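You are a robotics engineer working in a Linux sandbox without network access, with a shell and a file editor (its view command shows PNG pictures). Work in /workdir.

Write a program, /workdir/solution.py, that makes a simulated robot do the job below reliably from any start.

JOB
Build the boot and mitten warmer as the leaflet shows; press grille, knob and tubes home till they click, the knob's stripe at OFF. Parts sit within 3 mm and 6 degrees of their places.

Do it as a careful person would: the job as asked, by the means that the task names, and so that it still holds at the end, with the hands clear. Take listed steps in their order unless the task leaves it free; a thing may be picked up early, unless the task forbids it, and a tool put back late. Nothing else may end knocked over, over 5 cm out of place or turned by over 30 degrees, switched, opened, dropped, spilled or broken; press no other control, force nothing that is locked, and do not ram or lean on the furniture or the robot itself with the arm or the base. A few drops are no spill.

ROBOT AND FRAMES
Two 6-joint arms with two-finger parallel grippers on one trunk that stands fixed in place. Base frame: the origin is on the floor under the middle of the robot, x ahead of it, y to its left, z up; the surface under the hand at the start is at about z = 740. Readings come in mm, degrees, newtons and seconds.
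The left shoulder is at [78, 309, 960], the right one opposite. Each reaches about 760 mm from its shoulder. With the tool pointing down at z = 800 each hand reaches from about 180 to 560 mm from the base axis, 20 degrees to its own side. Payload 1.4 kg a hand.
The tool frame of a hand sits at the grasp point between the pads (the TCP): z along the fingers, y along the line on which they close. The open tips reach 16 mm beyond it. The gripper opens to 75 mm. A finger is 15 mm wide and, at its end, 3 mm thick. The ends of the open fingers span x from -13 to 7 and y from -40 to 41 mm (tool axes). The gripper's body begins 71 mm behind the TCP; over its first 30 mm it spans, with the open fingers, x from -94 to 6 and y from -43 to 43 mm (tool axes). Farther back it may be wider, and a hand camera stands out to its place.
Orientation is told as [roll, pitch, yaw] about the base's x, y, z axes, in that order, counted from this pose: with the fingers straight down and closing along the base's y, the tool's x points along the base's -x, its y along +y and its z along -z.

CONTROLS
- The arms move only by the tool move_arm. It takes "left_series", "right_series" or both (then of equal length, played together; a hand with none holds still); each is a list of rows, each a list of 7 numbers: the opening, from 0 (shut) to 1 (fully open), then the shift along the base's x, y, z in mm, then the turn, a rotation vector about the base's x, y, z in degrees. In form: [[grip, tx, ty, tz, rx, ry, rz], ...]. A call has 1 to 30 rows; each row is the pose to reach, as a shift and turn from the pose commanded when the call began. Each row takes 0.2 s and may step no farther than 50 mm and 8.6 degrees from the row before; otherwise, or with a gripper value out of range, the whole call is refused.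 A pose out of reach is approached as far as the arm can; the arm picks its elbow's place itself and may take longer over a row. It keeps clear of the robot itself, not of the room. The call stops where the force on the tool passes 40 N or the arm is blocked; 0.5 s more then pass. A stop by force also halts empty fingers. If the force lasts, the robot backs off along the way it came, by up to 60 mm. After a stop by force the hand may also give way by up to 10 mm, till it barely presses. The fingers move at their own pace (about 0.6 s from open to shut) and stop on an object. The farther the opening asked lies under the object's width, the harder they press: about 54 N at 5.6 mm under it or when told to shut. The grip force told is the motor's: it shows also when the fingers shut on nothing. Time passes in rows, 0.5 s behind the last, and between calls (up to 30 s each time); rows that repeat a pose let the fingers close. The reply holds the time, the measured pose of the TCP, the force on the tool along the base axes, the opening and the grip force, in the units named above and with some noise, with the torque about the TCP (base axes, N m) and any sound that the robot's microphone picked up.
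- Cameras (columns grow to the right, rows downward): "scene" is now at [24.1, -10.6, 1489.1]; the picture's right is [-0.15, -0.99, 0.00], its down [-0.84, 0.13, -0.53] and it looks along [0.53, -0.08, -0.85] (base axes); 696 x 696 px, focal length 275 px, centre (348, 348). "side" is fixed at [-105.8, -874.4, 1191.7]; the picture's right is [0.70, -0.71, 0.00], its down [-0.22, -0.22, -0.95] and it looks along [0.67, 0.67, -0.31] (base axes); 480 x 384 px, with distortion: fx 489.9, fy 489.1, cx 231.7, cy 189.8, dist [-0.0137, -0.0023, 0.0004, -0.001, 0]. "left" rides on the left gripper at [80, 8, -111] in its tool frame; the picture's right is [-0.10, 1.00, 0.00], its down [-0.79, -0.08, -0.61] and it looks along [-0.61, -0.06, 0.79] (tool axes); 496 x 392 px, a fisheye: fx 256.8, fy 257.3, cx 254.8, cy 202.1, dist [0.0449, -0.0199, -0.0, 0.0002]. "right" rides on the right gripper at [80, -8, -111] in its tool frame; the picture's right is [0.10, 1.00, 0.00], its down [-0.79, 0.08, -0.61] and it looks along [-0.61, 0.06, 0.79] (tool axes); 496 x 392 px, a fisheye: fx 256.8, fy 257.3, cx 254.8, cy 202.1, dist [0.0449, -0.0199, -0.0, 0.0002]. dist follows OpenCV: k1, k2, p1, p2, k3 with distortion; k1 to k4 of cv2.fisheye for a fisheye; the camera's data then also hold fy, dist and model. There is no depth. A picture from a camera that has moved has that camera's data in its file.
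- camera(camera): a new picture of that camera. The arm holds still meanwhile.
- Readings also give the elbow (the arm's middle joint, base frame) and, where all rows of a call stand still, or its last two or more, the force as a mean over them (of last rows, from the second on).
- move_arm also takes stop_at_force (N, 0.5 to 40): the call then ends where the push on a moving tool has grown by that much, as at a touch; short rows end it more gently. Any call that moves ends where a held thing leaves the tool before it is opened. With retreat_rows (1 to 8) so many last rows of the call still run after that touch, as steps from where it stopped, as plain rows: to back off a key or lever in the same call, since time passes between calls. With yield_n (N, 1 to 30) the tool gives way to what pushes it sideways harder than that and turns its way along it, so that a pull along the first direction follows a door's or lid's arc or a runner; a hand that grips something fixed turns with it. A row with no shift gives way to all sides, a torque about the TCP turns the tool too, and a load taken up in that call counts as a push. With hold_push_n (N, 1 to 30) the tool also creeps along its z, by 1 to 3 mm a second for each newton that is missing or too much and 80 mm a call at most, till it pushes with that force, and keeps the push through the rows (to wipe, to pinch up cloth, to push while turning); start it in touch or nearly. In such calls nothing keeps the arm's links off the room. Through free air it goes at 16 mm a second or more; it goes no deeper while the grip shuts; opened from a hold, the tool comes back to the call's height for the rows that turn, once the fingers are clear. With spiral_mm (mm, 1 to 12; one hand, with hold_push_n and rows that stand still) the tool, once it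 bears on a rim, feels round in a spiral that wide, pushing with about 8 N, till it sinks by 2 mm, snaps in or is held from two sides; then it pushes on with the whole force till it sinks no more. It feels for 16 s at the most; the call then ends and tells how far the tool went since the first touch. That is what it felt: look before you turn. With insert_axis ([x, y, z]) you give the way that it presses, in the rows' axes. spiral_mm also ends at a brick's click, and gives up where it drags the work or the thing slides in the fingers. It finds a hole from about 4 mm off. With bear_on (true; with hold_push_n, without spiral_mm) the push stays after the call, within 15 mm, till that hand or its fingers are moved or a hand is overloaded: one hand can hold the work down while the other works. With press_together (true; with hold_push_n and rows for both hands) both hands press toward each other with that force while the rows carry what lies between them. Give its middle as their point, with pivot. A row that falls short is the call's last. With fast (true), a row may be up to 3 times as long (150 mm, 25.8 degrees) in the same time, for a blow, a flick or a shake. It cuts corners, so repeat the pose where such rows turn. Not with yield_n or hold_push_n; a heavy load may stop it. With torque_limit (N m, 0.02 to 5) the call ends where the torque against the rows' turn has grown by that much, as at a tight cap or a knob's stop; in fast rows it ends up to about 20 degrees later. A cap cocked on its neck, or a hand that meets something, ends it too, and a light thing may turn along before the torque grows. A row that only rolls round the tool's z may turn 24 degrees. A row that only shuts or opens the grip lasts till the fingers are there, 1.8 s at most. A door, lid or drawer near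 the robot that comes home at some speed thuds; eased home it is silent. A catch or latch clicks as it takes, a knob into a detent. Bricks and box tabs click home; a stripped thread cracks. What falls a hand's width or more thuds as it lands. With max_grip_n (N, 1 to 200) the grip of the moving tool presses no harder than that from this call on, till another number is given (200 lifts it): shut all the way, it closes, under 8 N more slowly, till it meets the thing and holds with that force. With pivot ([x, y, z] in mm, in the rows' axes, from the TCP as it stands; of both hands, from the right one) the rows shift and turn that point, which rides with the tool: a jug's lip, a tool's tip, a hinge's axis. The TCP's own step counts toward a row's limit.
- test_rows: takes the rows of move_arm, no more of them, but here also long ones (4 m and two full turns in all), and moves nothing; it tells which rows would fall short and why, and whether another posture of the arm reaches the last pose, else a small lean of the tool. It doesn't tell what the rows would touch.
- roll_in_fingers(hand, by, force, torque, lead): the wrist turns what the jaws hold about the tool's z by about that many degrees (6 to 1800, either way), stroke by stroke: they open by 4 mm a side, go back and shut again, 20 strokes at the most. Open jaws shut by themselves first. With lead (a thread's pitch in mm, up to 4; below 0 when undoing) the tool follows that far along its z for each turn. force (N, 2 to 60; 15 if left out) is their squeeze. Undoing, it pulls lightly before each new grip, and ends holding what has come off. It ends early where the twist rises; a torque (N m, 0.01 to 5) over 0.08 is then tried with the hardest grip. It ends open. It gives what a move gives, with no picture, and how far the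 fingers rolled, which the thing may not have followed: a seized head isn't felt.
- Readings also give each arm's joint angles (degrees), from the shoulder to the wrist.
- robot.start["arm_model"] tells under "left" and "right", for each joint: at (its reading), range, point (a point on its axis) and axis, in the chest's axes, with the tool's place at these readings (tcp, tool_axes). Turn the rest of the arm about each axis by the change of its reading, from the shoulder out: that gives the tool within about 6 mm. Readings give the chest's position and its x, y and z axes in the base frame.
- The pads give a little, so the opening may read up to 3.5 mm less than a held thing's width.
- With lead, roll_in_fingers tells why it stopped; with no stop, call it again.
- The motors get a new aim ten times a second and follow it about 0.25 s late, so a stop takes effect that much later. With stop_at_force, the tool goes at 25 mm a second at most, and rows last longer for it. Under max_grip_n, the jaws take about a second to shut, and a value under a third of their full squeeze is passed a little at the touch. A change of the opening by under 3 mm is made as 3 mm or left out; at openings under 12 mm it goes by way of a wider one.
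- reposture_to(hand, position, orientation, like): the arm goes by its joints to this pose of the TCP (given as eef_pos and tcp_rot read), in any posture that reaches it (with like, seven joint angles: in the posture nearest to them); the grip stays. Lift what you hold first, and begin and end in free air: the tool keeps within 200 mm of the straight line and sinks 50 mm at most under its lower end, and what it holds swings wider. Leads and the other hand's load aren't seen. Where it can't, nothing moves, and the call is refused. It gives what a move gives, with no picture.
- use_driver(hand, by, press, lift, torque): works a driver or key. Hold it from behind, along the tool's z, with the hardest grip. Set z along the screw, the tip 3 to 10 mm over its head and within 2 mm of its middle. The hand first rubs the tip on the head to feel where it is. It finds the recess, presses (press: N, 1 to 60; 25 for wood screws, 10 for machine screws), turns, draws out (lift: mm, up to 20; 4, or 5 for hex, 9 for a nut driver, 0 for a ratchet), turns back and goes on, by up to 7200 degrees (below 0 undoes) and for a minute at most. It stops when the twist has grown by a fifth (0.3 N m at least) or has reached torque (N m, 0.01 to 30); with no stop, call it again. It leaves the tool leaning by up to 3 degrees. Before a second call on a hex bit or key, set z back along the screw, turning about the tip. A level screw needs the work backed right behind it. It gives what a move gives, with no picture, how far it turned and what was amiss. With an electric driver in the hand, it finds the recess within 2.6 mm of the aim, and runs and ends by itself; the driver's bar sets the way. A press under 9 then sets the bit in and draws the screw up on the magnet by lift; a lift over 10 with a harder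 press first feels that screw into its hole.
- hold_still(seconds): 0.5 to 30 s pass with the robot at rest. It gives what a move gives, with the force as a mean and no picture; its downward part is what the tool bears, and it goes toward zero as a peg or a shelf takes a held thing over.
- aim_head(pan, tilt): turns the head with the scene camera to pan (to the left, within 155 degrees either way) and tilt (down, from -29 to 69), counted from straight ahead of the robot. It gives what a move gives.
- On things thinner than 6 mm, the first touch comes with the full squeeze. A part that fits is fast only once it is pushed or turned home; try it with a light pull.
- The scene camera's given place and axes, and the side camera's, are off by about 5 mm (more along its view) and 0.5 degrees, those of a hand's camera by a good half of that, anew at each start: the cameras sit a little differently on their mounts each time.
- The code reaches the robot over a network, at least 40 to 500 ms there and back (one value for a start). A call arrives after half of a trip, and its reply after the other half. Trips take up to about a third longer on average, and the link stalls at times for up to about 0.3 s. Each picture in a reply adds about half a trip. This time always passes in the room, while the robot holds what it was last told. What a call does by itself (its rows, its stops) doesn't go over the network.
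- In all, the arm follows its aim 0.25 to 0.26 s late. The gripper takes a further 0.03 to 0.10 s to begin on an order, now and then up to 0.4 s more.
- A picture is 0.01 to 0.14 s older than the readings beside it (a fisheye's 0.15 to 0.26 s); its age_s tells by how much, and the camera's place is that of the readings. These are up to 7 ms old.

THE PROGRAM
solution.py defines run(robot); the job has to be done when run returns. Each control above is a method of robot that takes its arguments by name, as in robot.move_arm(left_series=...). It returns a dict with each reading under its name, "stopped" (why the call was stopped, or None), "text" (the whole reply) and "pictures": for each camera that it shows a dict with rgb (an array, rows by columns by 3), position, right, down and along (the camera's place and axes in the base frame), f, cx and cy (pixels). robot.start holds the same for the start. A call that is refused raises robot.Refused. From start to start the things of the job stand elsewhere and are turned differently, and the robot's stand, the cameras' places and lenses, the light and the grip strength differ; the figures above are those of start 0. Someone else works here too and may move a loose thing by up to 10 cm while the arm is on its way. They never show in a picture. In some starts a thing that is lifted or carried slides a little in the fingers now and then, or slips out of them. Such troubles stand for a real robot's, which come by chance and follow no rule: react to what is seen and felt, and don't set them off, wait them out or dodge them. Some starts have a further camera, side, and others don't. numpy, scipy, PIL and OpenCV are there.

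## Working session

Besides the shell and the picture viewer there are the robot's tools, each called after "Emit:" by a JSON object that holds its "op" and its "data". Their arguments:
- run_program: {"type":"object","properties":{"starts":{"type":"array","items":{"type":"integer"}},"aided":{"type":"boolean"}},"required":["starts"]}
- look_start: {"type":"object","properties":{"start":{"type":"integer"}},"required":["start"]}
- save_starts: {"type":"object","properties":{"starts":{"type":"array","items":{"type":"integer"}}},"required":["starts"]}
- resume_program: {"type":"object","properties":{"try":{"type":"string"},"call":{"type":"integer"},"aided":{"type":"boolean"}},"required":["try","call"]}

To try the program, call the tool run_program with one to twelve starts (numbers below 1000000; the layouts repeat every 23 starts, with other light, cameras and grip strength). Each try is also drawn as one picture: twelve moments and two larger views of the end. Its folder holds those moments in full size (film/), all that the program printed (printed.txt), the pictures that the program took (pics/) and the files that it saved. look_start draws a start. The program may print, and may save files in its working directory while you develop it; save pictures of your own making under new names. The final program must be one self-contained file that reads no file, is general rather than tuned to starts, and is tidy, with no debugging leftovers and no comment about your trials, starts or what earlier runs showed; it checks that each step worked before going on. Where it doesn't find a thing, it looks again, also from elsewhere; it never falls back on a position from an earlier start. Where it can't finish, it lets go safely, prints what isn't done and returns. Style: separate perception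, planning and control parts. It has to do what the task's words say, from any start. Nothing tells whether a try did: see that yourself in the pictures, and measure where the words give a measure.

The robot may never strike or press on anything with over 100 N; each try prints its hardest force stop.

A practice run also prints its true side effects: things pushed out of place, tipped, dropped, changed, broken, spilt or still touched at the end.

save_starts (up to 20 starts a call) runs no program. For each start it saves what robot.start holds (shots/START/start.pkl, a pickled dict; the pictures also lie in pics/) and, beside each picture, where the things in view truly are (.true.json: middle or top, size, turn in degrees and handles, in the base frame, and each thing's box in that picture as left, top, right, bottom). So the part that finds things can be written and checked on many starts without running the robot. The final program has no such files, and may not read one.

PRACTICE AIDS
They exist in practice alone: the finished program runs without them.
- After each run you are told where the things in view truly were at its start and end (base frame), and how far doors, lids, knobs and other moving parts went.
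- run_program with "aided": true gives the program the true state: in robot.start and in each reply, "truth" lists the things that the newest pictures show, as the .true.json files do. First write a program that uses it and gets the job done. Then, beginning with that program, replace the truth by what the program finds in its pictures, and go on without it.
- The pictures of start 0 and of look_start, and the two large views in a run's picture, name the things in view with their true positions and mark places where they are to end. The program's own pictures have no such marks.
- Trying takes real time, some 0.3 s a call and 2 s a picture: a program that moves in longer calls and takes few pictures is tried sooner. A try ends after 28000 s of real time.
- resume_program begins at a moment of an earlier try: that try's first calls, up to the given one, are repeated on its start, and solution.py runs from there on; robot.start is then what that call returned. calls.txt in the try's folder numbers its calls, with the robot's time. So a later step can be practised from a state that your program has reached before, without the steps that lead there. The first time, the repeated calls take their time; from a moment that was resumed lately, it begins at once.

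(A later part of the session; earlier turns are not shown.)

```bash
cd /workdir; cat src/a_geometry.py src/b_robot.py src/c_kit.py
```

```text
"""Builds the boot and mitten warmer with a two-armed robot.

Parts of this file: geometry, the models of robot and kit, calibration, perception,
planning, control, and the job itself.  Lengths are in mm, angles in radians unless a
name says degrees, and a pose is a 4 x 4 matrix.
"""
import itertools
from dataclasses import dataclass
from functools import cached_property, partial

import cv2
import numpy as np
from scipy.spatial.transform import Rotation

# ======================================================================================
# Geometry
# ======================================================================================

UP = np.array([0.0, 0.0, 1.0])
DEG = np.pi / 180


def unit(v):
    v = np.asarray(v, float)
    return v / (np.linalg.norm(v, axis=-1, keepdims=True) + 1e-12)


def turn(axis, angle):
    """Poses that turn about coordinate axis 0, 1 or 2; the angle may be an array."""
    angle = np.asarray(angle, float)
    i, j = (axis + 1) % 3, (axis + 2) % 3
    T = np.zeros(angle.shape + (4, 4))
    T[..., axis, axis] = T[..., 3, 3] = 1
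    T[..., i, i] = T[..., j, j] = np.cos(angle)
    T[..., j, i] = np.sin(angle)
    T[..., i, j] = -np.sin(angle)
    return T


def shift(x, y=None, z=None):
    """Poses that shift by a vector, or by three (arrays of) coordinates."""
    v = np.asarray(x, float) if y is None else np.stack(np.broadcast_arrays(x, y, z), -1)
    T = np.zeros(v.shape[:-1] + (4, 4)) + np.eye(4)
    T[..., :3, 3] = v
    return T


def twist(x):
    """Poses from six numbers: a shift and a rotation vector."""
    x = np.asarray(x, float)
    T = shift(x[..., :3])
    turns = Rotation.from_rotvec(x[..., 3:].reshape(-1, 3)).as_matrix()
    T[..., :3, :3] = turns.reshape(x.shape[:-1] + (3, 3))
    return T


def untwist(T):
    turns = Rotation.from_matrix(T[..., :3, :3].reshape(-1, 3, 3)).as_rotvec()
    return np.concatenate([T[..., :3, 3], turns.reshape(T.shape[:-2] + (3,))], -1)


def inverse(T):
    out = np.zeros_like(T)
    out[..., :3, :3] = np.swapaxes(T[..., :3, :3], -1, -2)
    out[..., :3, 3] = -(out[..., :3, :3] @ T[..., :3, 3:])[..., 0]
    out[..., 3, 3] = 1
    return out


def apply(T, points):
    """Points (..., M, 3) moved by poses (..., 4, 4)."""
    return np.asarray(points, float) @ np.swapaxes(T[..., :3, :3], -1, -2) + T[..., None, :3, 3]


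def origin(T):
    return T[..., :3, 3]


def heading_of(T):
    return np.arctan2(T[..., 1, 0], T[..., 0, 0])


def lean_of(T):
    """The angle between a pose's z axis and the vertical."""
    return np.arccos(np.clip(T[..., 2, 2], -1, 1))


def wrap(angle):
    return (angle + np.pi) % (2 * np.pi) - np.pi


def difference(A, B):
    """The shift and the turn, both in the outer axes, that lead from pose A to pose B."""
    d = untwist(B @ inverse(A))
    d[..., :3] = origin(B) - origin(A)
    return d


def displaced(T, d):
    """Pose T shifted and turned about its own origin, in the outer axes."""
    out = twist(d) @ T
    out[..., :3, 3] = origin(T) + np.asarray(d)[..., :3]
    return out


def between(A, B, shares):
    return displaced(A, np.asarray(shares, float)[:, None] * difference(A, B))


def aligned(T, axis):
    """Pose T turned by the least about its origin so that its z points along an axis."""
    swing = np.cross(T[:3, 2], unit(axis))
    angle = np.arctan2(np.linalg.norm(swing), T[:3, 2] @ unit(axis))
    about = unit(swing) if np.linalg.norm(swing) > 1e-6 else T[:3, 0]
    return displaced(T, np.r_[0, 0, 0, about * angle])


def variances(mm, degrees):
    """The covariance of a pose from deviations of its shift and turn (one or three each)."""
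    return np.diag(np.r_[np.ones(3) * mm, np.ones(3) * DEG * degrees] ** 2)


def carried_over(covariance, frame, point):
    """A covariance given about a frame's origin and in its axes, about a point in outer axes."""
    lever = np.cross(np.eye(3), point - origin(frame)).T
    A = np.block([[np.eye(3), lever], [np.zeros((3, 3)), np.eye(3)]])
    A = A @ np.kron(np.eye(2), frame[:3, :3])
    return A @ covariance @ A.T


def grid(*values):
    """All combinations of the values, as one flat array for each argument."""
    return [g.ravel() for g in np.meshgrid(*values, indexing="ij")]


@dataclass
class Solid:
    """A box (three half sizes) or a cylinder along z (radius and half length)."""
    pose: np.ndarray
    half: tuple

    def distance(self, points):
        local = np.abs((points - origin(self.pose)) @ self.pose[:3, :3])
        if len(self.half) == 2:
            local = np.stack([np.hypot(local[..., 0], local[..., 1]), local[..., 2]], -1)
        beyond = local - self.half
        return np.linalg.norm(np.maximum(beyond, 0), axis=-1) + np.minimum(beyond.max(-1), 0)

    def hides(self, eye, points, margin):
        """Which points the solid, grown by a margin, hides from an eye."""
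        start = (eye - origin(self.pose)) @ self.pose[:3, :3]
        way = (points - eye) @ self.pose[:3, :3] + 1e-9
        half = np.array(self.half) + margin
        flat = slice(0, 3) if len(half) == 3 else slice(2, 3)
        limit = half if len(half) == 3 else half[1]
        middle, span = -start[flat] / way[:, flat], limit / np.abs(way[:, flat])
        enters, leaves = (middle - span).max(1), (middle + span).min(1)
        if len(half) == 2:
            square = (way[:, :2] ** 2).sum(1)
            middle = -(way[:, :2] @ start[:2]) / square
            depth = middle ** 2 - (start[:2] @ start[:2] - half[0] ** 2) / square
            span = np.sign(depth) * np.sqrt(np.abs(depth))
            enters, leaves = np.maximum(enters, middle - span), np.minimum(leaves, middle + span)
        return np.maximum(enters, 0) < np.minimum(leaves, 1)

    def corners(self):
        """Points whose hull is the solid."""
        if len(self.half) == 2:
            a, z = grid(np.arange(20) * np.pi / 10, [-1, 1])
            local = np.c_[self.half[0] * np.cos(a), self.half[0] * np.sin(a), self.half[1] * z]
        else:
            local = np.stack(grid([-1, 1], [-1, 1], [-1, 1]), -1) * self.half
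        return apply(self.pose, local)

    @cached_property
    def bounds(self):
        corners = self.corners()
        return corners.min(0), corners.max(0)


def clearance(centres, radii, solids, enough=30.0):
    """The least gap between each set of balls (..., M, 3) and the solids, up to `enough`."""
    radii = np.broadcast_to(radii, centres.shape[:-1]).ravel()
    points = centres.reshape(-1, 3)
    gaps = np.full(len(points), enough)
    lowest = points[:, 2] - radii - enough
    for solid in solids:
        low, high = solid.bounds
        near = np.flatnonzero(lowest < high[2])
        for k in (0, 1):
            reach = radii[near] + enough + (high[k] - low[k]) / 2
            near = near[np.abs(points[near, k] - (high[k] + low[k]) / 2) < reach]
        if len(near):
            gaps[near] = np.minimum(gaps[near], solid.distance(points[near]) - radii[near])
    return gaps.reshape(centres.shape[:-1]).min(-1)


# ======================================================================================
# Model of the robot
# ======================================================================================

MIRROR = {"left": -1.0, "right": 1.0}
OTHER = {"left": "right", "right": "left"}
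JOINT_LOW = np.array([-100, -60, 20, -88, 2, -118]) * DEG
JOINT_HIGH = np.array([110, 118, 175, 88, 178, 118]) * DEG
STIFFNESS = np.array([80, 80, 80, 10, 10, 10]) * 1000.0      # N mm per radian
SHOULDER_OFFSET, UPPER_ARM, WRIST_LINK = 20.0, 264.0, 74.0
FOREARM = np.array([-60.0, 0.0, 245.0])
WRIST_TO_TOOL = np.array([44.0, 0.0, 166.3])
LINK_MASSES = ((1.3, (0, 0, 132)), (1.0, (-30, 0, 122)), (0.45, (0, 0, 37)), (0.37, (0, 0, 0)),
               (0.73, (15, 0, 82)))                          # kg, and where it is centred
FULL_OPENING = 75.0
POINTING_DOWN = turn(1, np.pi)
PINCH = np.array([0.0, 0.0, 8.0])           # the spot of the pads that is set on a part
TRUNK = [Solid(shift(0, 0, 1200), (60, 330)), Solid(shift(50, 0, 875), (120, 425, 22))]


def shoulder(side):
    return np.array([60.0, -300.0 * MIRROR[side], 960.0])


def link_frames(side, q):
    """The frames of the six joints and of the tool, for joint angles (..., 6)."""
    s = MIRROR[side]
    frames = [shift(shoulder(side)) @ turn(2, s * q[..., 0])]
    for j, link in ((1, [SHOULDER_OFFSET, 0, 0]), (2, [0, 0, UPPER_ARM]), (3, FOREARM)):
        frames.append(frames[-1] @ shift(link) @ turn(1, q[..., j]))
    frames.append(frames[-1] @ shift(0, 0, WRIST_LINK) @ turn(0, s * (q[..., 4] - np.pi / 2)))
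    frames.append(frames[-1] @ turn(2, s * q[..., 5]))
    frames.append(frames[-1] @ shift(WRIST_TO_TOOL))
    return frames


def forward(side, q):
    return link_frames(side, q)[-1]


def solve_joints(side, T):
    """Joint angles for tool poses; out of reach, the elbow's lies under its limit."""
    s = MIRROR[side]
    wrist = origin(T) - T[..., :3, :3] @ WRIST_TO_TOOL - shoulder(side)
    azimuth = np.arctan2(wrist[..., 1], wrist[..., 0])
    M = turn(2, -azimuth) @ T
    pitch = np.arctan2(M[..., 0, 2], M[..., 2, 2]) % (2 * np.pi)
    u = np.hypot(wrist[..., 0], wrist[..., 1]) - SHOULDER_OFFSET - WRIST_LINK * np.sin(pitch)
    v = wrist[..., 2] - WRIST_LINK * np.cos(pitch)
    fore = np.linalg.norm(FOREARM)
    cosine = (u * u + v * v - UPPER_ARM ** 2 - fore ** 2) / (2 * UPPER_ARM * fore)
    bend = np.arccos(np.clip(cosine, -1, 1))
    lift = np.arctan2(u, v) - np.arctan2(fore * np.sin(bend), UPPER_ARM + fore * np.cos(bend))
    elbow = bend + np.arctan2(-FOREARM[0], FOREARM[2])
    return np.stack([s * azimuth, lift, elbow, pitch - lift - elbow,
                     np.pi / 2 + s * np.arcsin(np.clip(-M[..., 1, 2], -1, 1)),
                     s * np.arctan2(M[..., 1, 0], M[..., 1, 1])], -1)


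def joint_margin(q):
    """How many degrees the joints are from their limits; a nearly straight elbow counts less."""
    room = np.minimum(q - JOINT_LOW, JOINT_HIGH - q) / DEG
    room[..., 2] = np.minimum(room[..., 2], ((q[..., 2] - JOINT_LOW[2]) / DEG - 2) / 2)
    return room.min(-1)


def joint_axes(side, frames):
    s = MIRROR[side]
    return [sign * frames[j][..., :3, axis]
            for j, (axis, sign) in enumerate(((2, s), (1, 1), (1, 1), (1, 1), (0, s), (2, s)))]


def joint_torques(side, q, force, point):
    """The joint torques (N mm) with which the hand exerts a force at a point."""
    frames = link_frames(side, q)
    return np.array([axis @ np.cross(point - origin(frames[j]), force)
                     for j, axis in enumerate(joint_axes(side, frames))])


def gravity_torques(side, q):
    """Roughly the torques (N m) that the arm's own weight puts on its joints."""
    frames = link_frames(side, q)
    axes = joint_axes(side, frames)
    torques, weight, moment = np.zeros(q.shape), 0, 0
    for j, (mass, centre) in reversed(list(enumerate(LINK_MASSES, 1))):
        weight += 9.81 * mass
        moment = moment + 9.81 * mass * apply(frames[j], [centre])[..., 0, :]
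        lever = (moment - weight * origin(frames[j])) / 1000
        torques[..., j] = axes[j][..., 1] * lever[..., 0] - axes[j][..., 0] * lever[..., 1]
    return torques


def tool_pose(heading, tilt):
    """The tool at the origin, its fingers leaning from straight down towards a heading."""
    return turn(2, heading) @ turn(1, -np.asarray(tilt, float)) @ POINTING_DOWN


def finger_thickness(z):
    return np.interp(z, [-50, 16], [25, 3])


def finger_balls():
    """Balls (x, y, z, radius) that fill a finger, y counted outwards from its pad."""
    balls = []
    for z in (14.5, 11, 6, 0, -7, -15, -24, -35, -48, -61):
        r = min(finger_thickness(z) / 2, 12)
        back = np.interp(z, [-58, -36, 8, 16], [-94, -50, -14, -7])
        count = int(np.ceil((7 - back - 2 * r) / max(1.6 * r, 5))) + 1
        balls += [(x, r, z, r) for x in np.linspace(back + r, 7 - r, count)]
    return np.array(balls)


FINGER_BALLS = finger_balls()


def hand_balls(side, opening):
    """Centres, in the tool frame, and radii of balls that fill the hand and its camera."""
    beside = -8 * MIRROR[side]
    balls = [(x, sign * (y + opening / 2), z, r) for sign in (-1, 1) for x, y, z, r in FINGER_BALLS]
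    balls += [(x, y, -80, 13) for x in (-83, -57, -31, -5) for y in (-32, -11, 11, 32)]
    balls += [(-44, 0, z, 32) for z in (-105, -130, -155)] + [(-84, 0, -100, 20)]
    balls += [(x, beside, -119, 9) for x in (-4, 12, 28, 44, 60)] + [(84, beside, -117, 20)]
    balls = np.array(balls, float)
    return balls[:, :3], balls[:, 3]


LINK_BALLS = (
    (1, [(0, 0, z, 42) for z in (90, 150, 210)] + [(0, 0, 264, 58)]),
    (2, [(-55, 0, z, 40) for z in (10, 60, 110, 160, 205)] + [(-60, 0, 245, 45)]),
    (3, [(-62, 0, 74, 40), (-35, 0, 55, 38), (0, 0, 35, 38), (0, 0, 74, 42)]),
)


def link_balls(side, q):
    """Centres and radii of balls that fill the arm between shoulder and hand."""
    frames = link_frames(side, q)
    centres = [apply(frames[j], np.array(balls)[:, :3]) for j, balls in LINK_BALLS]
    radii = np.array([ball[3] for _, balls in LINK_BALLS for ball in balls], float)
    return np.concatenate(centres, -2), radii


def nominal_camera(side):
    """The hand camera's pose in the tool frame as designed."""
    s = -MIRROR[side]
    axes = np.array([[-0.0973 * s, 0.9953, 0], [-0.787, -0.0766 * s, -0.612],
                     [-0.6095, -0.0595 * s, 0.7905]]).T
    T = shift(80, 8 * s, -111.5)
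    T[:3, :3] = Rotation.from_matrix(axes).as_matrix()
    return T


# ======================================================================================
# Model of the kit
# ======================================================================================

TABLE_HEIGHT = 740.0
TABLE = Solid(shift(700, 0, TABLE_HEIGHT - 100), (900, 1200, 100))
WORK_AREA = np.array([[180.0, -760.0], [1000.0, 760.0]])      # where things are looked for


class Shape:
    """A body made of convex pieces, each given by points whose hull it is."""

    def __init__(self, colour, hulls, seeds):
        self.colour, self.hulls = colour, hulls
        self.seeds = np.stack(grid([-seeds, 0, seeds], [-seeds, 0, seeds], 0), -1)

    def outwards(self, points, directions, eye):
        return unit(np.cross(points - eye, directions))

    def core(self, pose, outline):
        """Points that are seen well within the outline."""
        return (outline[::2] + origin(pose)) / 2

    def outline(self, pose, eye, count=120):
        """Points on the outline as an eye sees it, and its direction there, anticlockwise."""
        along = unit(origin(pose) - eye)
        across = unit(np.cross(along, [0.01, 1, 0.02]))
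        axes = np.array([across, np.cross(across, along), along]).T

        def flatten(points):
            local = (points - eye) @ axes
            return local[:, :2] / np.maximum(local[:, 2:], 1)

        loops = []
        for hull in self.hulls:
            points = apply(pose, hull)
            order = cv2.convexHull(np.float32(1000 * flatten(points)), returnPoints=False)[:, 0]
            loops.append(points[np.r_[order, order[0]]])
        flats = [flatten(loop) for loop in loops]
        lengths = [np.r_[0, np.cumsum(np.linalg.norm(np.diff(f, axis=0), axis=1))] for f in flats]
        step = max(length[-1] for length in lengths) / count
        points, directions = [], []
        for loop, length in zip(loops, lengths):
            at = np.interp(np.arange(step / 2, length[-1], step), length, np.arange(len(loop)))
            k = at.astype(int)
            way = loop[k + 1] - loop[k]
            spots = loop[k] + (at - k)[:, None] * way
            outside = np.ones(len(k), bool)
            for other, flat in zip(loops, flats):
                if other is not loop:
                    normals = unit(np.diff(flat, axis=0)[:, ::-1] * [1, -1])
                    beyond = ((flatten(spots)[:, None] - flat[:-1]) * normals).sum(-1).max(1)
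                    outside &= beyond > step / 4
            points.append(spots[outside])
            directions.append(unit(way[outside]))
        return np.concatenate(points), np.concatenate(directions)


class Block(Shape):
    """A box that stands on the table, with its origin in the middle of its top."""

    def __init__(self, colour, size, clutter=0.0):
        self.half, self.clutter = np.array(size) / 2, clutter
        self.top = TABLE_HEIGHT + size[2]
        super().__init__(colour, [Solid(shift(0, 0, -self.half[2]), self.half).corners()], 20)

    def solids(self, pose):
        """The box, and a bar for the pegs or other clutter along its top."""
        box = Solid(pose @ shift(0, 0, -self.half[2]), self.half)
        bar = Solid(pose, (self.half[0] - 22, 13, self.clutter))
        return [box, bar] if self.clutter else [box]

    def stances(self):
        return shift(0, 0, self.top) @ turn(2, np.arange(0, 180, 5) * DEG)


class Plate(Block):
    """A block that is known by the outline of its top and of the holes (x, y, radius) in it."""

    def __init__(self, colour, size, holes):
        super().__init__(colour, size)
        corners = np.array([(1, -1, 0), (1, 1, 0), (-1, 1, 0), (-1, -1, 0)]) * self.half
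        points, directions = [], []
        for a, b in zip(corners, np.roll(corners, -1, 0)):
            points.append(np.linspace(a, b, int(np.linalg.norm(b - a) / 5))[1:-1])
            directions.append(np.tile(unit(b - a), (len(points[-1]), 1)))
        angles = np.arange(0, 360, 9) * DEG
        spokes = np.c_[np.cos(angles), np.sin(angles), 0 * angles]
        for x, y, radius in holes:
            points.append([x, y, 0] + radius * spokes)
            directions.append(np.cross(spokes, UP))
        self.points, self.directions = np.concatenate(points), np.concatenate(directions)

    def outline(self, pose, eye, count=120):
        every = 1 if count > 100 else 4
        return apply(pose, self.points[::every]), self.directions[::every] @ pose[:3, :3].T

    def outwards(self, points, directions, eye):
        return np.cross(directions, UP)

    def core(self, pose, outline):
        return apply(pose, np.c_[np.arange(-140, 141, 20), np.full(15, 5), np.zeros(15)])

    def stances(self):
        return shift(0, 0, self.top) @ turn(2, np.arange(0, 360, 5) * DEG)


class Tent(Shape):
    """A folded card that stands on the table, with its origin in the middle of its front."""

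    def __init__(self, colour, width, height, lean):
        self.half, self.lean = np.array([0, width / 2, height / 2]), lean
        super().__init__(colour, [Solid(np.eye(4), self.half).corners()], 40)

    def solids(self, pose):
        return [Solid(pose @ shift(45, 0, 0), self.half + [52, 8, 8])]

    def stances(self):
        return (turn(2, np.arange(-45, 46, 3) * DEG)
                @ shift(0, 0, TABLE_HEIGHT + self.half[2] * np.cos(self.lean)) @ turn(1, self.lean))


class Kind(Shape):
    """A turned part, its origin halfway up its axis.

    Each profile lists (radius, height) of a convex piece; `holds` are the heights at which
    the pads may take it, and `width` is its diameter there.
    """

    def __init__(self, name, colour, profiles, width, holds):
        self.name, self.width = name, width
        self.length = max(z for profile in profiles for _, z in profile)
        self.radius = max(r for profile in profiles for r, _ in profile)
        self.holds = np.array(holds) - self.length / 2
        self.profiles = [np.array(profile, float) - [0, self.length / 2] for profile in profiles]
        angles = np.arange(48) * np.pi / 24
        spokes = np.c_[np.cos(angles), np.sin(angles), 0 * angles]
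        super().__init__(colour, [np.concatenate([r * spokes + z * UP for r, z in profile])
                                  for profile in self.profiles], 5)

    def solids(self, pose):
        return [Solid(pose @ shift(0, 0, (p[0, 1] + p[-1, 1]) / 2),
                      (p[:, 0].max(), (p[-1, 1] - p[0, 1]) / 2)) for p in self.profiles]

    def balls(self):
        """Centres and radii of balls that fill the part."""
        balls = []
        for profile in self.profiles:
            radius, low, high = profile[:, 0].max(), profile[0, 1], profile[-1, 1]
            r = min(radius, (high - low) / 2, 8)
            for z, a in zip(*grid(np.linspace(low + r, high - r, int((high - low) / 16) + 1),
                                  np.arange(8) * np.pi / 4)):
                balls.append(((radius - r) * np.cos(a), (radius - r) * np.sin(a), z, r))
        return np.array(balls)[:, :3], np.array(balls)[:, 3]

    def standing(self, height=TABLE_HEIGHT):
        return shift(0, 0, height + self.length / 2)

    def lying(self, headings, height=TABLE_HEIGHT):
        return shift(0, 0, height + self.radius) @ turn(2, headings) @ turn(1, np.pi / 2)


IMPELLER = Kind("impeller", "yellow", [[(22, 0), (22, 4), (9, 11)], [(6.5, 8), (6.5, 26)]],
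                13, [20, 23])
GRILLE = Kind("grille", "teal", [[(24.5, 0), (24.5, 7)], [(28, 6), (28, 21)]], 56, [13, 16, 18.5])
KNOB = Kind("knob", "red", [[(16, 0), (16, 19)]], 32, [11, 14, 16.5])
CARTRIDGE = Kind("cartridge", "dark", [[(12.7, 0), (12.7, 40)]], 25.4, [31, 34, 37])
SHORT_TUBE = Kind("short tube", "grey", [[(16, 0), (16, 90)]], 32, [45, 57, 69, 80])
LONG_TUBE = Kind("long tube", "dark", [[(16, 0), (16, 135)]], 32, [68, 84, 99, 113, 125])
MITTEN = Kind("mitten nozzle", "blue",
              [[(12, 0), (12, 18)], [(16.5, 17), (16.5, 30), (13, 68), (9, 75), (3, 78)]],
              33, [28, 36, 44])
BOOT = Kind("boot nozzle", "orange",
            [[(12, 0), (12, 18)], [(17, 17), (22.5, 27), (22, 52), (16, 68)]], 45, [34, 40, 46])
TUBES = (SHORT_TUBE, LONG_TUBE)

WELL, SHAFT = (-95.8, -34.15), (108.0, -34.2)
CARTRIDGE_HOLES = [(-20.2, -34.15), (36.25, -34.15)]
MIDDLE_SOCKETS = [(-37.3, 38.35), (37.3, 38.35)]
OUTER_SOCKETS = [(-111.8, 38.35), (111.8, 38.35)]
BASE = Plate("white", (300, 148.8, 52),
             [(*WELL, 25.0)] + [(*hole, 13.5) for hole in CARTRIDGE_HOLES]
             + [(*hole, 16.4) for hole in MIDDLE_SOCKETS + OUTER_SOCKETS])
TUBE_BOARD = Block("pine", (250, 70, 12), clutter=14)
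NOZZLE_RACK = Block("pine", (250, 70, 18))
LEAFLET = Tent("white", 420, 301, 30.5 * DEG)


@dataclass(eq=False)
class Seat:
    """The place of one part; heights count from the base's top."""
    kind: Kind
    spot: tuple
    bottom: float           # of the part when it is home
    depth: float            # how far it sinks from where it first can touch
    clicks: bool = False
    on: "Seat" = None       # the seat of the part that carries it
    recess: float = 0.0     # how far the fingertips may follow the part into the base

    def pose(self):
        """In the base's frame; the knob's stripe, its x axis, points to OFF."""
        return shift(*self.spot, self.bottom + self.kind.length / 2) @ turn(2, np.pi / 2)


def leaflet_steps():
    """The seats in the leaflet's order; those within one list may be filled in any order."""
    short = [Seat(SHORT_TUBE, spot, -20, 20, True) for spot in MIDDLE_SOCKETS]
    long = [Seat(LONG_TUBE, spot, -20, 20, True) for spot in OUTER_SOCKETS]
    return [[Seat(IMPELLER, WELL, -20, 20, recess=14)],
            [Seat(GRILLE, WELL, -6, 6, True)],
            [Seat(KNOB, SHAFT, 1, 14, True)],
            [Seat(CARTRIDGE, spot, -20, 20) for spot in CARTRIDGE_HOLES],
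            short, [Seat(MITTEN, tube.spot, 53, 17, on=tube) for tube in short],
            long, [Seat(BOOT, tube.spot, 98, 17, on=tube) for tube in long]]


@dataclass(eq=False)
class Thing:
    """One thing in the room; its pose is None while nobody knows where it is."""
    shape: Shape
    pose: np.ndarray = None
    seat: Seat = None
    held: bool = False


class World:
    """What is believed about the things on the table."""

    def __init__(self, steps):
        self.base = Thing(BASE)
        self.parts = [Thing(seat.kind) for step in steps for seat in step]
        self.fixtures = [Thing(LEAFLET), Thing(NOZZLE_RACK), Thing(TUBE_BOARD)]
        self.table_edge = None          # corners of the table top, anticlockwise

    def spots(self, area, step, inset=0.0):
        """A grid over an area (two corners) of the table, at height 0."""
        spots = np.stack(grid(*(np.arange(a, b + 1, step) for a, b in area.T), 0), -1)
        if self.table_edge is not None:
            for a, b in zip(self.table_edge, np.roll(self.table_edge, -1, 0)):
                spots = spots[(spots[:, :2] - a) @ unit([a[1] - b[1], b[0] - a[0]]) > inset]
        return spots

    def known(self, without=()):
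        return [thing for thing in [self.base] + self.fixtures + self.parts
                if thing.pose is not None and not any(thing is other for other in without)]

    def loose(self, kind=None):
        return [part for part in self.parts
                if part.seat is None and not part.held and kind in (None, part.shape)]

    def part_in(self, seat):
        return next((part for part in self.parts if seat and part.seat is seat), None)

    def solids(self, without=()):
        solids = [solid for thing in self.known(without) for solid in thing.shape.solids(thing.pose)]
        if self.base.pose is not None and not any(part.seat for part in self.parts if part.shape is KNOB):
            solids.append(Solid(self.base.pose @ shift(*SHAFT, 7.5), (4, 7.5)))
        return solids

    def place_base(self, pose):
        """Moves the base, and with it all that is built in."""
        for part in self.parts:
            if part.seat:
                part.pose = pose @ inverse(self.base.pose) @ part.pose
        self.base.pose = pose

    def goal(self, seat):
        """The pose that a part is to have in a seat."""
        carrier = self.part_in(seat.on)
        if carrier is None:
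            return self.base.pose @ seat.pose()
        return carrier.pose @ inverse(seat.on.pose()) @ seat.pose()
```

```bash
cd /workdir; cat src/d_calibration.py src/e_vision.py
```

```text
# ======================================================================================
# Calibration: where arms, cameras and base truly are
# ======================================================================================

def spread(mm, degrees):
    return np.sqrt(np.diag(variances(mm, degrees)))


class Calibration:
    """A Kalman filter for the errors of both arms and of the cameras, and for the base's pose.

    The world is the frame in which the table is level and the base stood where the head
    camera first saw it.  Methods that take a state `x` also take a stack of states.
    """

    ARM_ERRORS = {
        "mount": spread(9, 1.3),
        "offset": np.full(6, 2.0) * DEG,
        "sag": np.array([0, 0.05, 0.08, 0.15, 0.15, 0.15]) * DEG,         # per N m
        "play": np.array([0.1, 0.02, 0.02, 0.05, 0.05, 0.05]) * DEG,
        "tool": spread(1.5, 0.3),
        "camera": spread(2.5, 0.35),
        "wander": spread(0.5, 0.12),               # what is left over, and changes with posture
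    }
    USUAL_SAG = np.array([0, 0.04, 0.1, 0.2, 0.2, 0]) * DEG
    USUAL_PLAY = np.array([-0.13, 0, 0, 0, 0, 0]) * DEG

    def __init__(self):
        blocks = {(side, name): size for side in MIRROR for name, size in self.ARM_ERRORS.items()}
        blocks.update(scene=spread(6, 0.6), base=spread(0, 0))
        self.at = {key: slice(6 * k, 6 * k + 6) for k, key in enumerate(blocks)}
        self.x = np.zeros(6 * len(blocks))
        self.P = np.diag(np.concatenate(list(blocks.values())) ** 2)
        self.first_base = np.eye(4)
        self.last_posture = {side: np.zeros(6) for side in MIRROR}

    def error(self, key, x=None):
        return (self.x if x is None else x)[..., self.at[key]]

    def base(self, x=None):
        return displaced(self.first_base, self.error("base", x))

    def joint_errors(self, side, q, play, x=None):
        return (self.error((side, "offset"), x)
                + (self.error((side, "sag"), x) + self.USUAL_SAG) * gravity_torques(side, q)
                + (self.error((side, "play"), x) + self.USUAL_PLAY) * play)

    def ends(self, side, x=None):
        """The corrections that come before and after the arm's nominal chain."""
        centre = shift(shoulder(side))
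        return (centre @ twist(self.error((side, "mount"), x)) @ inverse(centre),
                twist(self.error((side, "tool"), x) + self.error((side, "wander"), x)))

    def tool(self, side, q, play=0, x=None):
        """The true pose of the tool for joint readings."""
        before, after = self.ends(side, x)
        return before @ forward(side, q + self.joint_errors(side, q, play, x)) @ after

    def joints(self, side, T, play=0):
        """The joint readings at which the tool truly has a pose."""
        before, after = self.ends(side)
        q = solve_joints(side, inverse(before) @ T @ inverse(after))
        return q - self.joint_errors(side, q, play)

    def link_balls(self, side, q):
        centres, radii = link_balls(side, q + self.joint_errors(side, q, 0))
        return apply(self.ends(side)[0], centres), radii

    def hand_camera(self, side, q, play, x=None):
        mount = nominal_camera(side) @ twist(self.error((side, "camera"), x))
        return self.tool(side, q, play, x) @ mount

    def scene_camera(self, told, x=None):
        return told @ twist(self.error("scene", x))

    def doubt_base(self, mm, degrees):
        """Allows for the base having slid on the table."""
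        self.P[self.at["base"], self.at["base"]] += variances((mm, mm, 0), (0, 0, degrees))

    def move_base(self, pose):
        """Takes the base to have been put down near a new pose."""
        self.first_base = pose
        self.x[self.at["base"]] = 0
        self.P[self.at["base"], :] = self.P[:, self.at["base"]] = 0

    def note_posture(self, side, q):
        """Forgets as much of the arm's wandering error as it has moved since the last picture."""
        kept = np.exp(-np.abs(q - self.last_posture[side]).max() / (20 * DEG))
        self.last_posture[side] = q
        at = self.at[side, "wander"]
        self.x[at] *= kept
        self.P[at, :] *= kept
        self.P[:, at] *= kept
        self.P[at, at] += (1 - kept ** 2) * np.diag(self.ARM_ERRORS["wander"] ** 2)

    def linearise(self, appears, x):
        """A predicted pose at state x, and how it changes with the state."""
        poses = appears(np.vstack([x, x + 1e-4 * np.eye(len(x))]))
        return poses[0], difference(poses[0], poses[1:]).T / 1e-4

    def uncertainty(self, appears):
        H = self.linearise(appears, self.x)[1]
        return H @ self.P @ H.T

    def observe(self, appears, seen, covariance):
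        """Takes in a seen pose, which the function `appears` predicts from the state."""
        x = self.x
        for _ in range(3):
            expected, H = self.linearise(appears, x)
            gain = self.P @ H.T @ np.linalg.inv(H @ self.P @ H.T + covariance)
            x = self.x + gain @ (difference(expected, seen) + H @ (x - self.x))
        kept = np.eye(len(x)) - gain @ H
        self.x, self.P = x, kept @ self.P @ kept.T + gain @ covariance @ gain.T


# ======================================================================================
# Perception: what one picture shows
# ======================================================================================

TABLE_RGB = np.array([125.0, 97.0, 71.0])
COLOURS = {     # ranges of log lightness, log red/green and log blue/green, balanced on the table
    "white": [((5.0, 9), (-0.13, 0.12), (-0.13, 0.18))],
    "grey": [((4.47, 5.4), (-0.12, 0.11), (-0.12, 0.18))],
    "dark": [((0, 4.5), (-0.25, 0.12), (-0.15, 0.18)), ((0, 3.85), (-1, 0.3), (-1, 0.2)),
             ((0, 4.9), (-2, -0.1), (-2, -0.12))],
    "teal": [((0, 4.7), (-0.35, -0.045), (-0.2, 0.1))],
    "blue": [((0, 9), (-3, -0.22), (0.16, 3))],
    "red": [((0, 9), (0.45, 4), (-0.5, 0.2))],
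    "orange": [((0, 9), (0.36, 0.9), (-4, -0.55))],
    "yellow": [((0, 9), (0.0, 0.34), (-4, -0.62))],
    "pine": [((4.72, 9), (0.1, 0.32), (-0.6, -0.3))],
    "table": [((4.1, 5.0), (0.13, 0.34), (-0.4, -0.15))],
}


class View:
    """A picture with the pose of its camera; `hidden` marks where it shows nothing of use."""

    def __init__(self, picture, pose):
        self.pose = pose
        self.rgb = cv2.GaussianBlur(np.float32(picture["rgb"]), (0, 0), 0.6)
        self.focal = np.array([picture["f"], picture.get("fy", picture["f"])], float)
        self.centre = np.array([picture["cx"], picture["cy"]], float)
        self.fisheye = picture["dist"] if picture.get("model") == "fisheye" else None
        self.hidden = np.ones(self.rgb.shape[:2], np.float32)
        self.hidden[3:-3, 3:-3] = 0
        if self.fisheye is not None:
            rows, columns = np.indices(self.hidden.shape)
            self.hidden[np.hypot(columns - self.centre[0], rows - self.centre[1]) > 268] = 1
        if self.fisheye is None:
            self.centre -= 0.5
        self.tones, self.likenesses = None, {}
        self.shows_base = False

    @property
    def eye(self):
        return origin(self.pose)

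    def pixels(self, points):
        local = (points - self.eye) @ self.pose[:3, :3]
        if self.fisheye is None:
            return self.centre + self.focal * local[..., :2] / np.maximum(local[..., 2:], 1)
        off_axis = np.hypot(local[..., 0], local[..., 1]) + 1e-9
        angle = np.minimum(np.arctan2(off_axis, local[..., 2]), 1.5)
        bent = angle * np.polyval([*self.fisheye[::-1], 1], angle ** 2)
        return self.centre + self.focal * local[..., :2] * (bent / off_axis)[..., None]

    def sample(self, image, pixels):
        flat = np.float32(np.clip(pixels, -9, 2000)).reshape(-1, 2)
        padded = np.resize(flat, (len(flat) // 1000 + 1, 1000, 2))
        values = cv2.remap(image, padded, None, cv2.INTER_LINEAR, borderMode=cv2.BORDER_REPLICATE)
        return values.reshape(-1, *image.shape[2:])[:len(flat)].reshape(
            pixels.shape[:-1] + image.shape[2:])

    def pixel_size(self, point):
        """How many mm a pixel spans at a point."""
        return np.linalg.norm(point - self.eye) / self.focal[0]

    def cover(self, image, points, grown=2):
        """Marks the hull of some points in an image."""
        hull = cv2.convexHull(np.int32(np.round(np.clip(self.pixels(points), -3000, 3000))))
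        cv2.fillConvexPoly(image, hull, 1)
        cv2.polylines(image, [hull], True, 1, 2 * grown + 1)

    def hide_balls(self, centres, radii):
        ahead = (centres - self.eye) @ self.pose[:3, 2]
        for pixel, depth, radius in zip(self.pixels(centres), ahead, radii):
            if depth > radius:
                size = int(self.focal[0] * radius / depth) + 2
                cv2.circle(self.hidden, tuple(int(v) for v in pixel), size, 1, -1)

    def table_colour(self, solids):
        """The colour of the bare table, or None if too little of it is in view."""
        points = np.stack(grid(np.arange(300, 720, 12), np.arange(-480, 480, 12), TABLE_HEIGHT), -1)
        colours = self.sample(self.rgb, self.pixels(points[self.sees(points, solids, 10)]))
        red, green, blue = colours.T
        colours = colours[(red > 1.1 * green) & (green > 1.1 * blue)]
        return np.median(colours, 0) if len(colours) > 150 else None

    def balance(self, table_colour):
        logs = np.log(self.rgb * np.float32(TABLE_RGB / table_colour) + 12)
        self.tones = (logs.mean(-1), logs[..., 0] - logs[..., 1], logs[..., 2] - logs[..., 1])

    def likeness(self, colour):
        """An image of how well, from 0 to 1, each pixel matches a colour."""
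        if colour not in self.likenesses:
            matches = [np.min([np.minimum(tone - low, high - tone) / blur for tone, (low, high), blur
                               in zip(self.tones, ranges, (0.25, 0.08, 0.08))], 0)
                       for ranges in COLOURS[colour]]
            self.likenesses[colour] = np.float32(np.clip(0.5 + np.max(matches, 0), 0, 1))
        return self.likenesses[colour]

    def sees(self, points, solids=(), margin=2.0):
        seen = self.sample(self.hidden, self.pixels(points)) < 0.01
        for solid in solids:
            outside = solid.distance(points) > margin
            seen &= ~np.where(outside, solid.hides(self.eye, points, margin),
                              solid.hides(self.eye, points, -1.5))
        return seen


def filled(corners):
    """Corner points together with points on all the lines between them."""
    corners = np.array(corners, float)
    return np.linspace(corners[:, None], corners[None, :], 6).reshape(-1, 3)


class Fingers:
    """The fingers at some opening, as the camera on their hand sees them."""

    BACK_EDGE = np.array([(-13, 0.0, 8), (-45, 1.75, -30)])         # y counts out from the pad
    OUTER_EDGE = np.array([(5.6, 3.3, 13), (5.9, 7.5, -11.7), (6.3, 19.7, -42)])
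    CORNERS = [(6, 0.3, 15.5), (-7, 0, 15.5), (-13, 0, 8), (-50, 2, -36), (-94, 4, -58),
               (6, 4, -68), (6, 2.5, 15.5), (6, 22, -47), (6, 23, -68), (-94, 23, -68)]

    def __init__(self, opening):
        self.opening = opening

    def placed(self, points, sign):
        return (np.array(points, float) + [0, self.opening / 2, 0]) * [1, sign, 1]

    def outline(self, pose, eye, count=None):
        points, directions = [], []
        for sign, (edge, sense) in itertools.product((-1, 1), ((self.BACK_EDGE, 1),
                                                               (self.OUTER_EDGE, -1))):
            line = apply(pose, self.placed(edge, sign))
            for a, b in zip(line, line[1:]):
                points.append(np.linspace(a, b, 22)[1:-1])
                directions.append(np.tile(sense * sign * unit(b - a), (20, 1)))
        return np.concatenate(points), np.concatenate(directions)

    def hide(self, view, tool):
        hulls = [self.placed(self.CORNERS, -1), self.placed(self.CORNERS, 1),
                 np.stack(grid([-94, 6], [-45, 45], [-78, -64]), -1),
                 np.stack(grid([-75, -8], [-36, 36], [-190, -78]), -1)]
        for hull in hulls:
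            view.cover(view.hidden, apply(tool, filled(hull)))


def find_edges(view, pixels, normals, reach, contrast):
    """The offsets along their normals of edges near some pixels, and which of them are clear.

    `contrast` is the step in colour from outside to inside; with None it is read off there.
    """
    steps = np.arange(-reach - 1.5, reach + 1.6, 0.5)
    colours = view.sample(view.rgb, pixels[:, None] + steps[:, None] * normals[:, None])
    if contrast is None:
        contrast = (colours[:, :2].mean(1) - colours[:, -2:].mean(1))[:, None]
    slopes = ((colours[:, :-2] - colours[:, 2:]) * unit(contrast)).sum(-1)
    steps = steps[1:-1]
    best = (slopes * np.exp(-0.5 * (steps / reach) ** 2))[:, 2:-2].argmax(1) + 2
    before, peak, after = (slopes[np.arange(len(best)), best + k] for k in (-2, 0, 2))
    offsets = steps[best] + np.clip((before - after) / (2 * (before - 2 * peak + after) - 1e-6), -1, 1)
    free = view.sample(view.hidden, pixels + offsets[:, None] * normals) < 0.01
    return offsets, (peak > 6) & (peak >= np.maximum(before, after)) & free


@dataclass
class Fit:
    pose: np.ndarray
    covariance: np.ndarray
    support: float          # the share of the visible outline that lies on an edge
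    visible: float          # the share of the outline that is in view


def fit_pose(views, shape, start, prior, solids=(), reaches=(6, 4, 2, 2), contrast=None,
             expected=None):
    """Fits a shape's outline to the edges in some views.

    `prior` is the covariance of its pose about the expected one, by default about the start.
    """
    pose, expected = start, start if expected is None else expected
    trust = np.linalg.inv(prior + variances(1e-3, 1e-4))
    for reach in reaches:
        slopes, offsets, total, shown = [], [], 0, 0
        for view in views:
            points, directions = shape.outline(pose, view.eye)
            seen = view.sees(points, solids)
            total, shown = total + len(seen), shown + seen.sum()
            points, directions = points[seen], directions[seen]
            pixels = view.pixels(points)
            normals = unit(view.pixels(points + 0.1 * directions) - pixels)[:, ::-1] * [-1, 1]
            offset, clear = find_edges(view, pixels, normals, reach, contrast)
            moved = view.pixels(points[:, None] + 0.1 * np.eye(3)) - pixels[:, None]
            slope = (moved * normals[:, None]).sum(-1) / 0.1
            slopes.append(np.c_[slope, np.cross(points - origin(pose), slope)][clear])
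            offsets.append(offset[clear])
        slopes, offsets = np.concatenate(slopes), np.concatenate(offsets)
        step, pull = np.zeros(6), trust @ difference(pose, expected)
        for scale in reach * np.array([1, 0.5, 0.3, 0.2, 0.2]):
            weights = 1 / (1 + ((offsets - slopes @ step) / scale) ** 2) / 0.7 ** 2
            information = slopes.T @ (weights[:, None] * slopes) + trust
            step = np.linalg.solve(information, slopes.T @ (weights * offsets) + pull)
        pose = displaced(pose, step)
    support = (np.abs(offsets - slopes @ step) < 0.9).sum() / max(shown, 1)
    return Fit(pose, np.linalg.inv(information), support, shown / total)


def match(view, shape, stance, shifts, blocked, slack):
    """How well a shape's colour fills its outline and ends there, for several shifts of a pose.

    Returns scores, of which 1 is the best, and the shares of the outline that are in view.
    """
    points, directions = shape.outline(stance, view.eye, 40)
    band = slack + view.pixel_size(origin(stance))
    outwards = band * shape.outwards(points, directions, view.eye)
    probes = np.concatenate([points + outwards, points - outwards, shape.core(stance, points)])
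    pixels = view.pixels(probes + shifts[:, None])
    like, free = view.sample(view.likeness(shape.colour), pixels), 1 - view.sample(blocked, pixels)
    n = len(points)
    outside = (like * free)[:, :n].sum(1) / (free[:, :n].sum(1) + 0.05 * n)
    inside = (like * free)[:, n:].sum(1) / (free[:, n:].sum(1) + 0.05 * n)
    return inside - outside, np.minimum(free[:, :n].mean(1), free[:, n:].mean(1))


def search(view, shape, stances, spots, blocked, step):
    """The best score and pose of a shape at spots a step apart, in stances given at the origin."""
    seeds = view.pixels(spots[:, None] + origin(stances[0]) + shape.seeds)
    coloured = view.sample(view.likeness(shape.colour) * (1 - blocked), seeds)
    spots = spots[coloured.mean(1) > 0.3]
    cells = np.unique(np.round(spots / 120), axis=0, return_inverse=True)[1].ravel()
    best = (0.0, None)
    for cell, stance in itertools.product(np.unique(cells), stances):
        here = spots[cells == cell]
        middle = here.mean(0)
        scores, shown = match(view, shape, shift(middle) @ stance, here - middle, blocked, step / 2)
        scores = scores * np.clip(shown / 0.6, 0, 1)
        if scores.max() > best[0]:
            best = (scores.max(), shift(here[scores.argmax()]) @ stance)
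    return best
```

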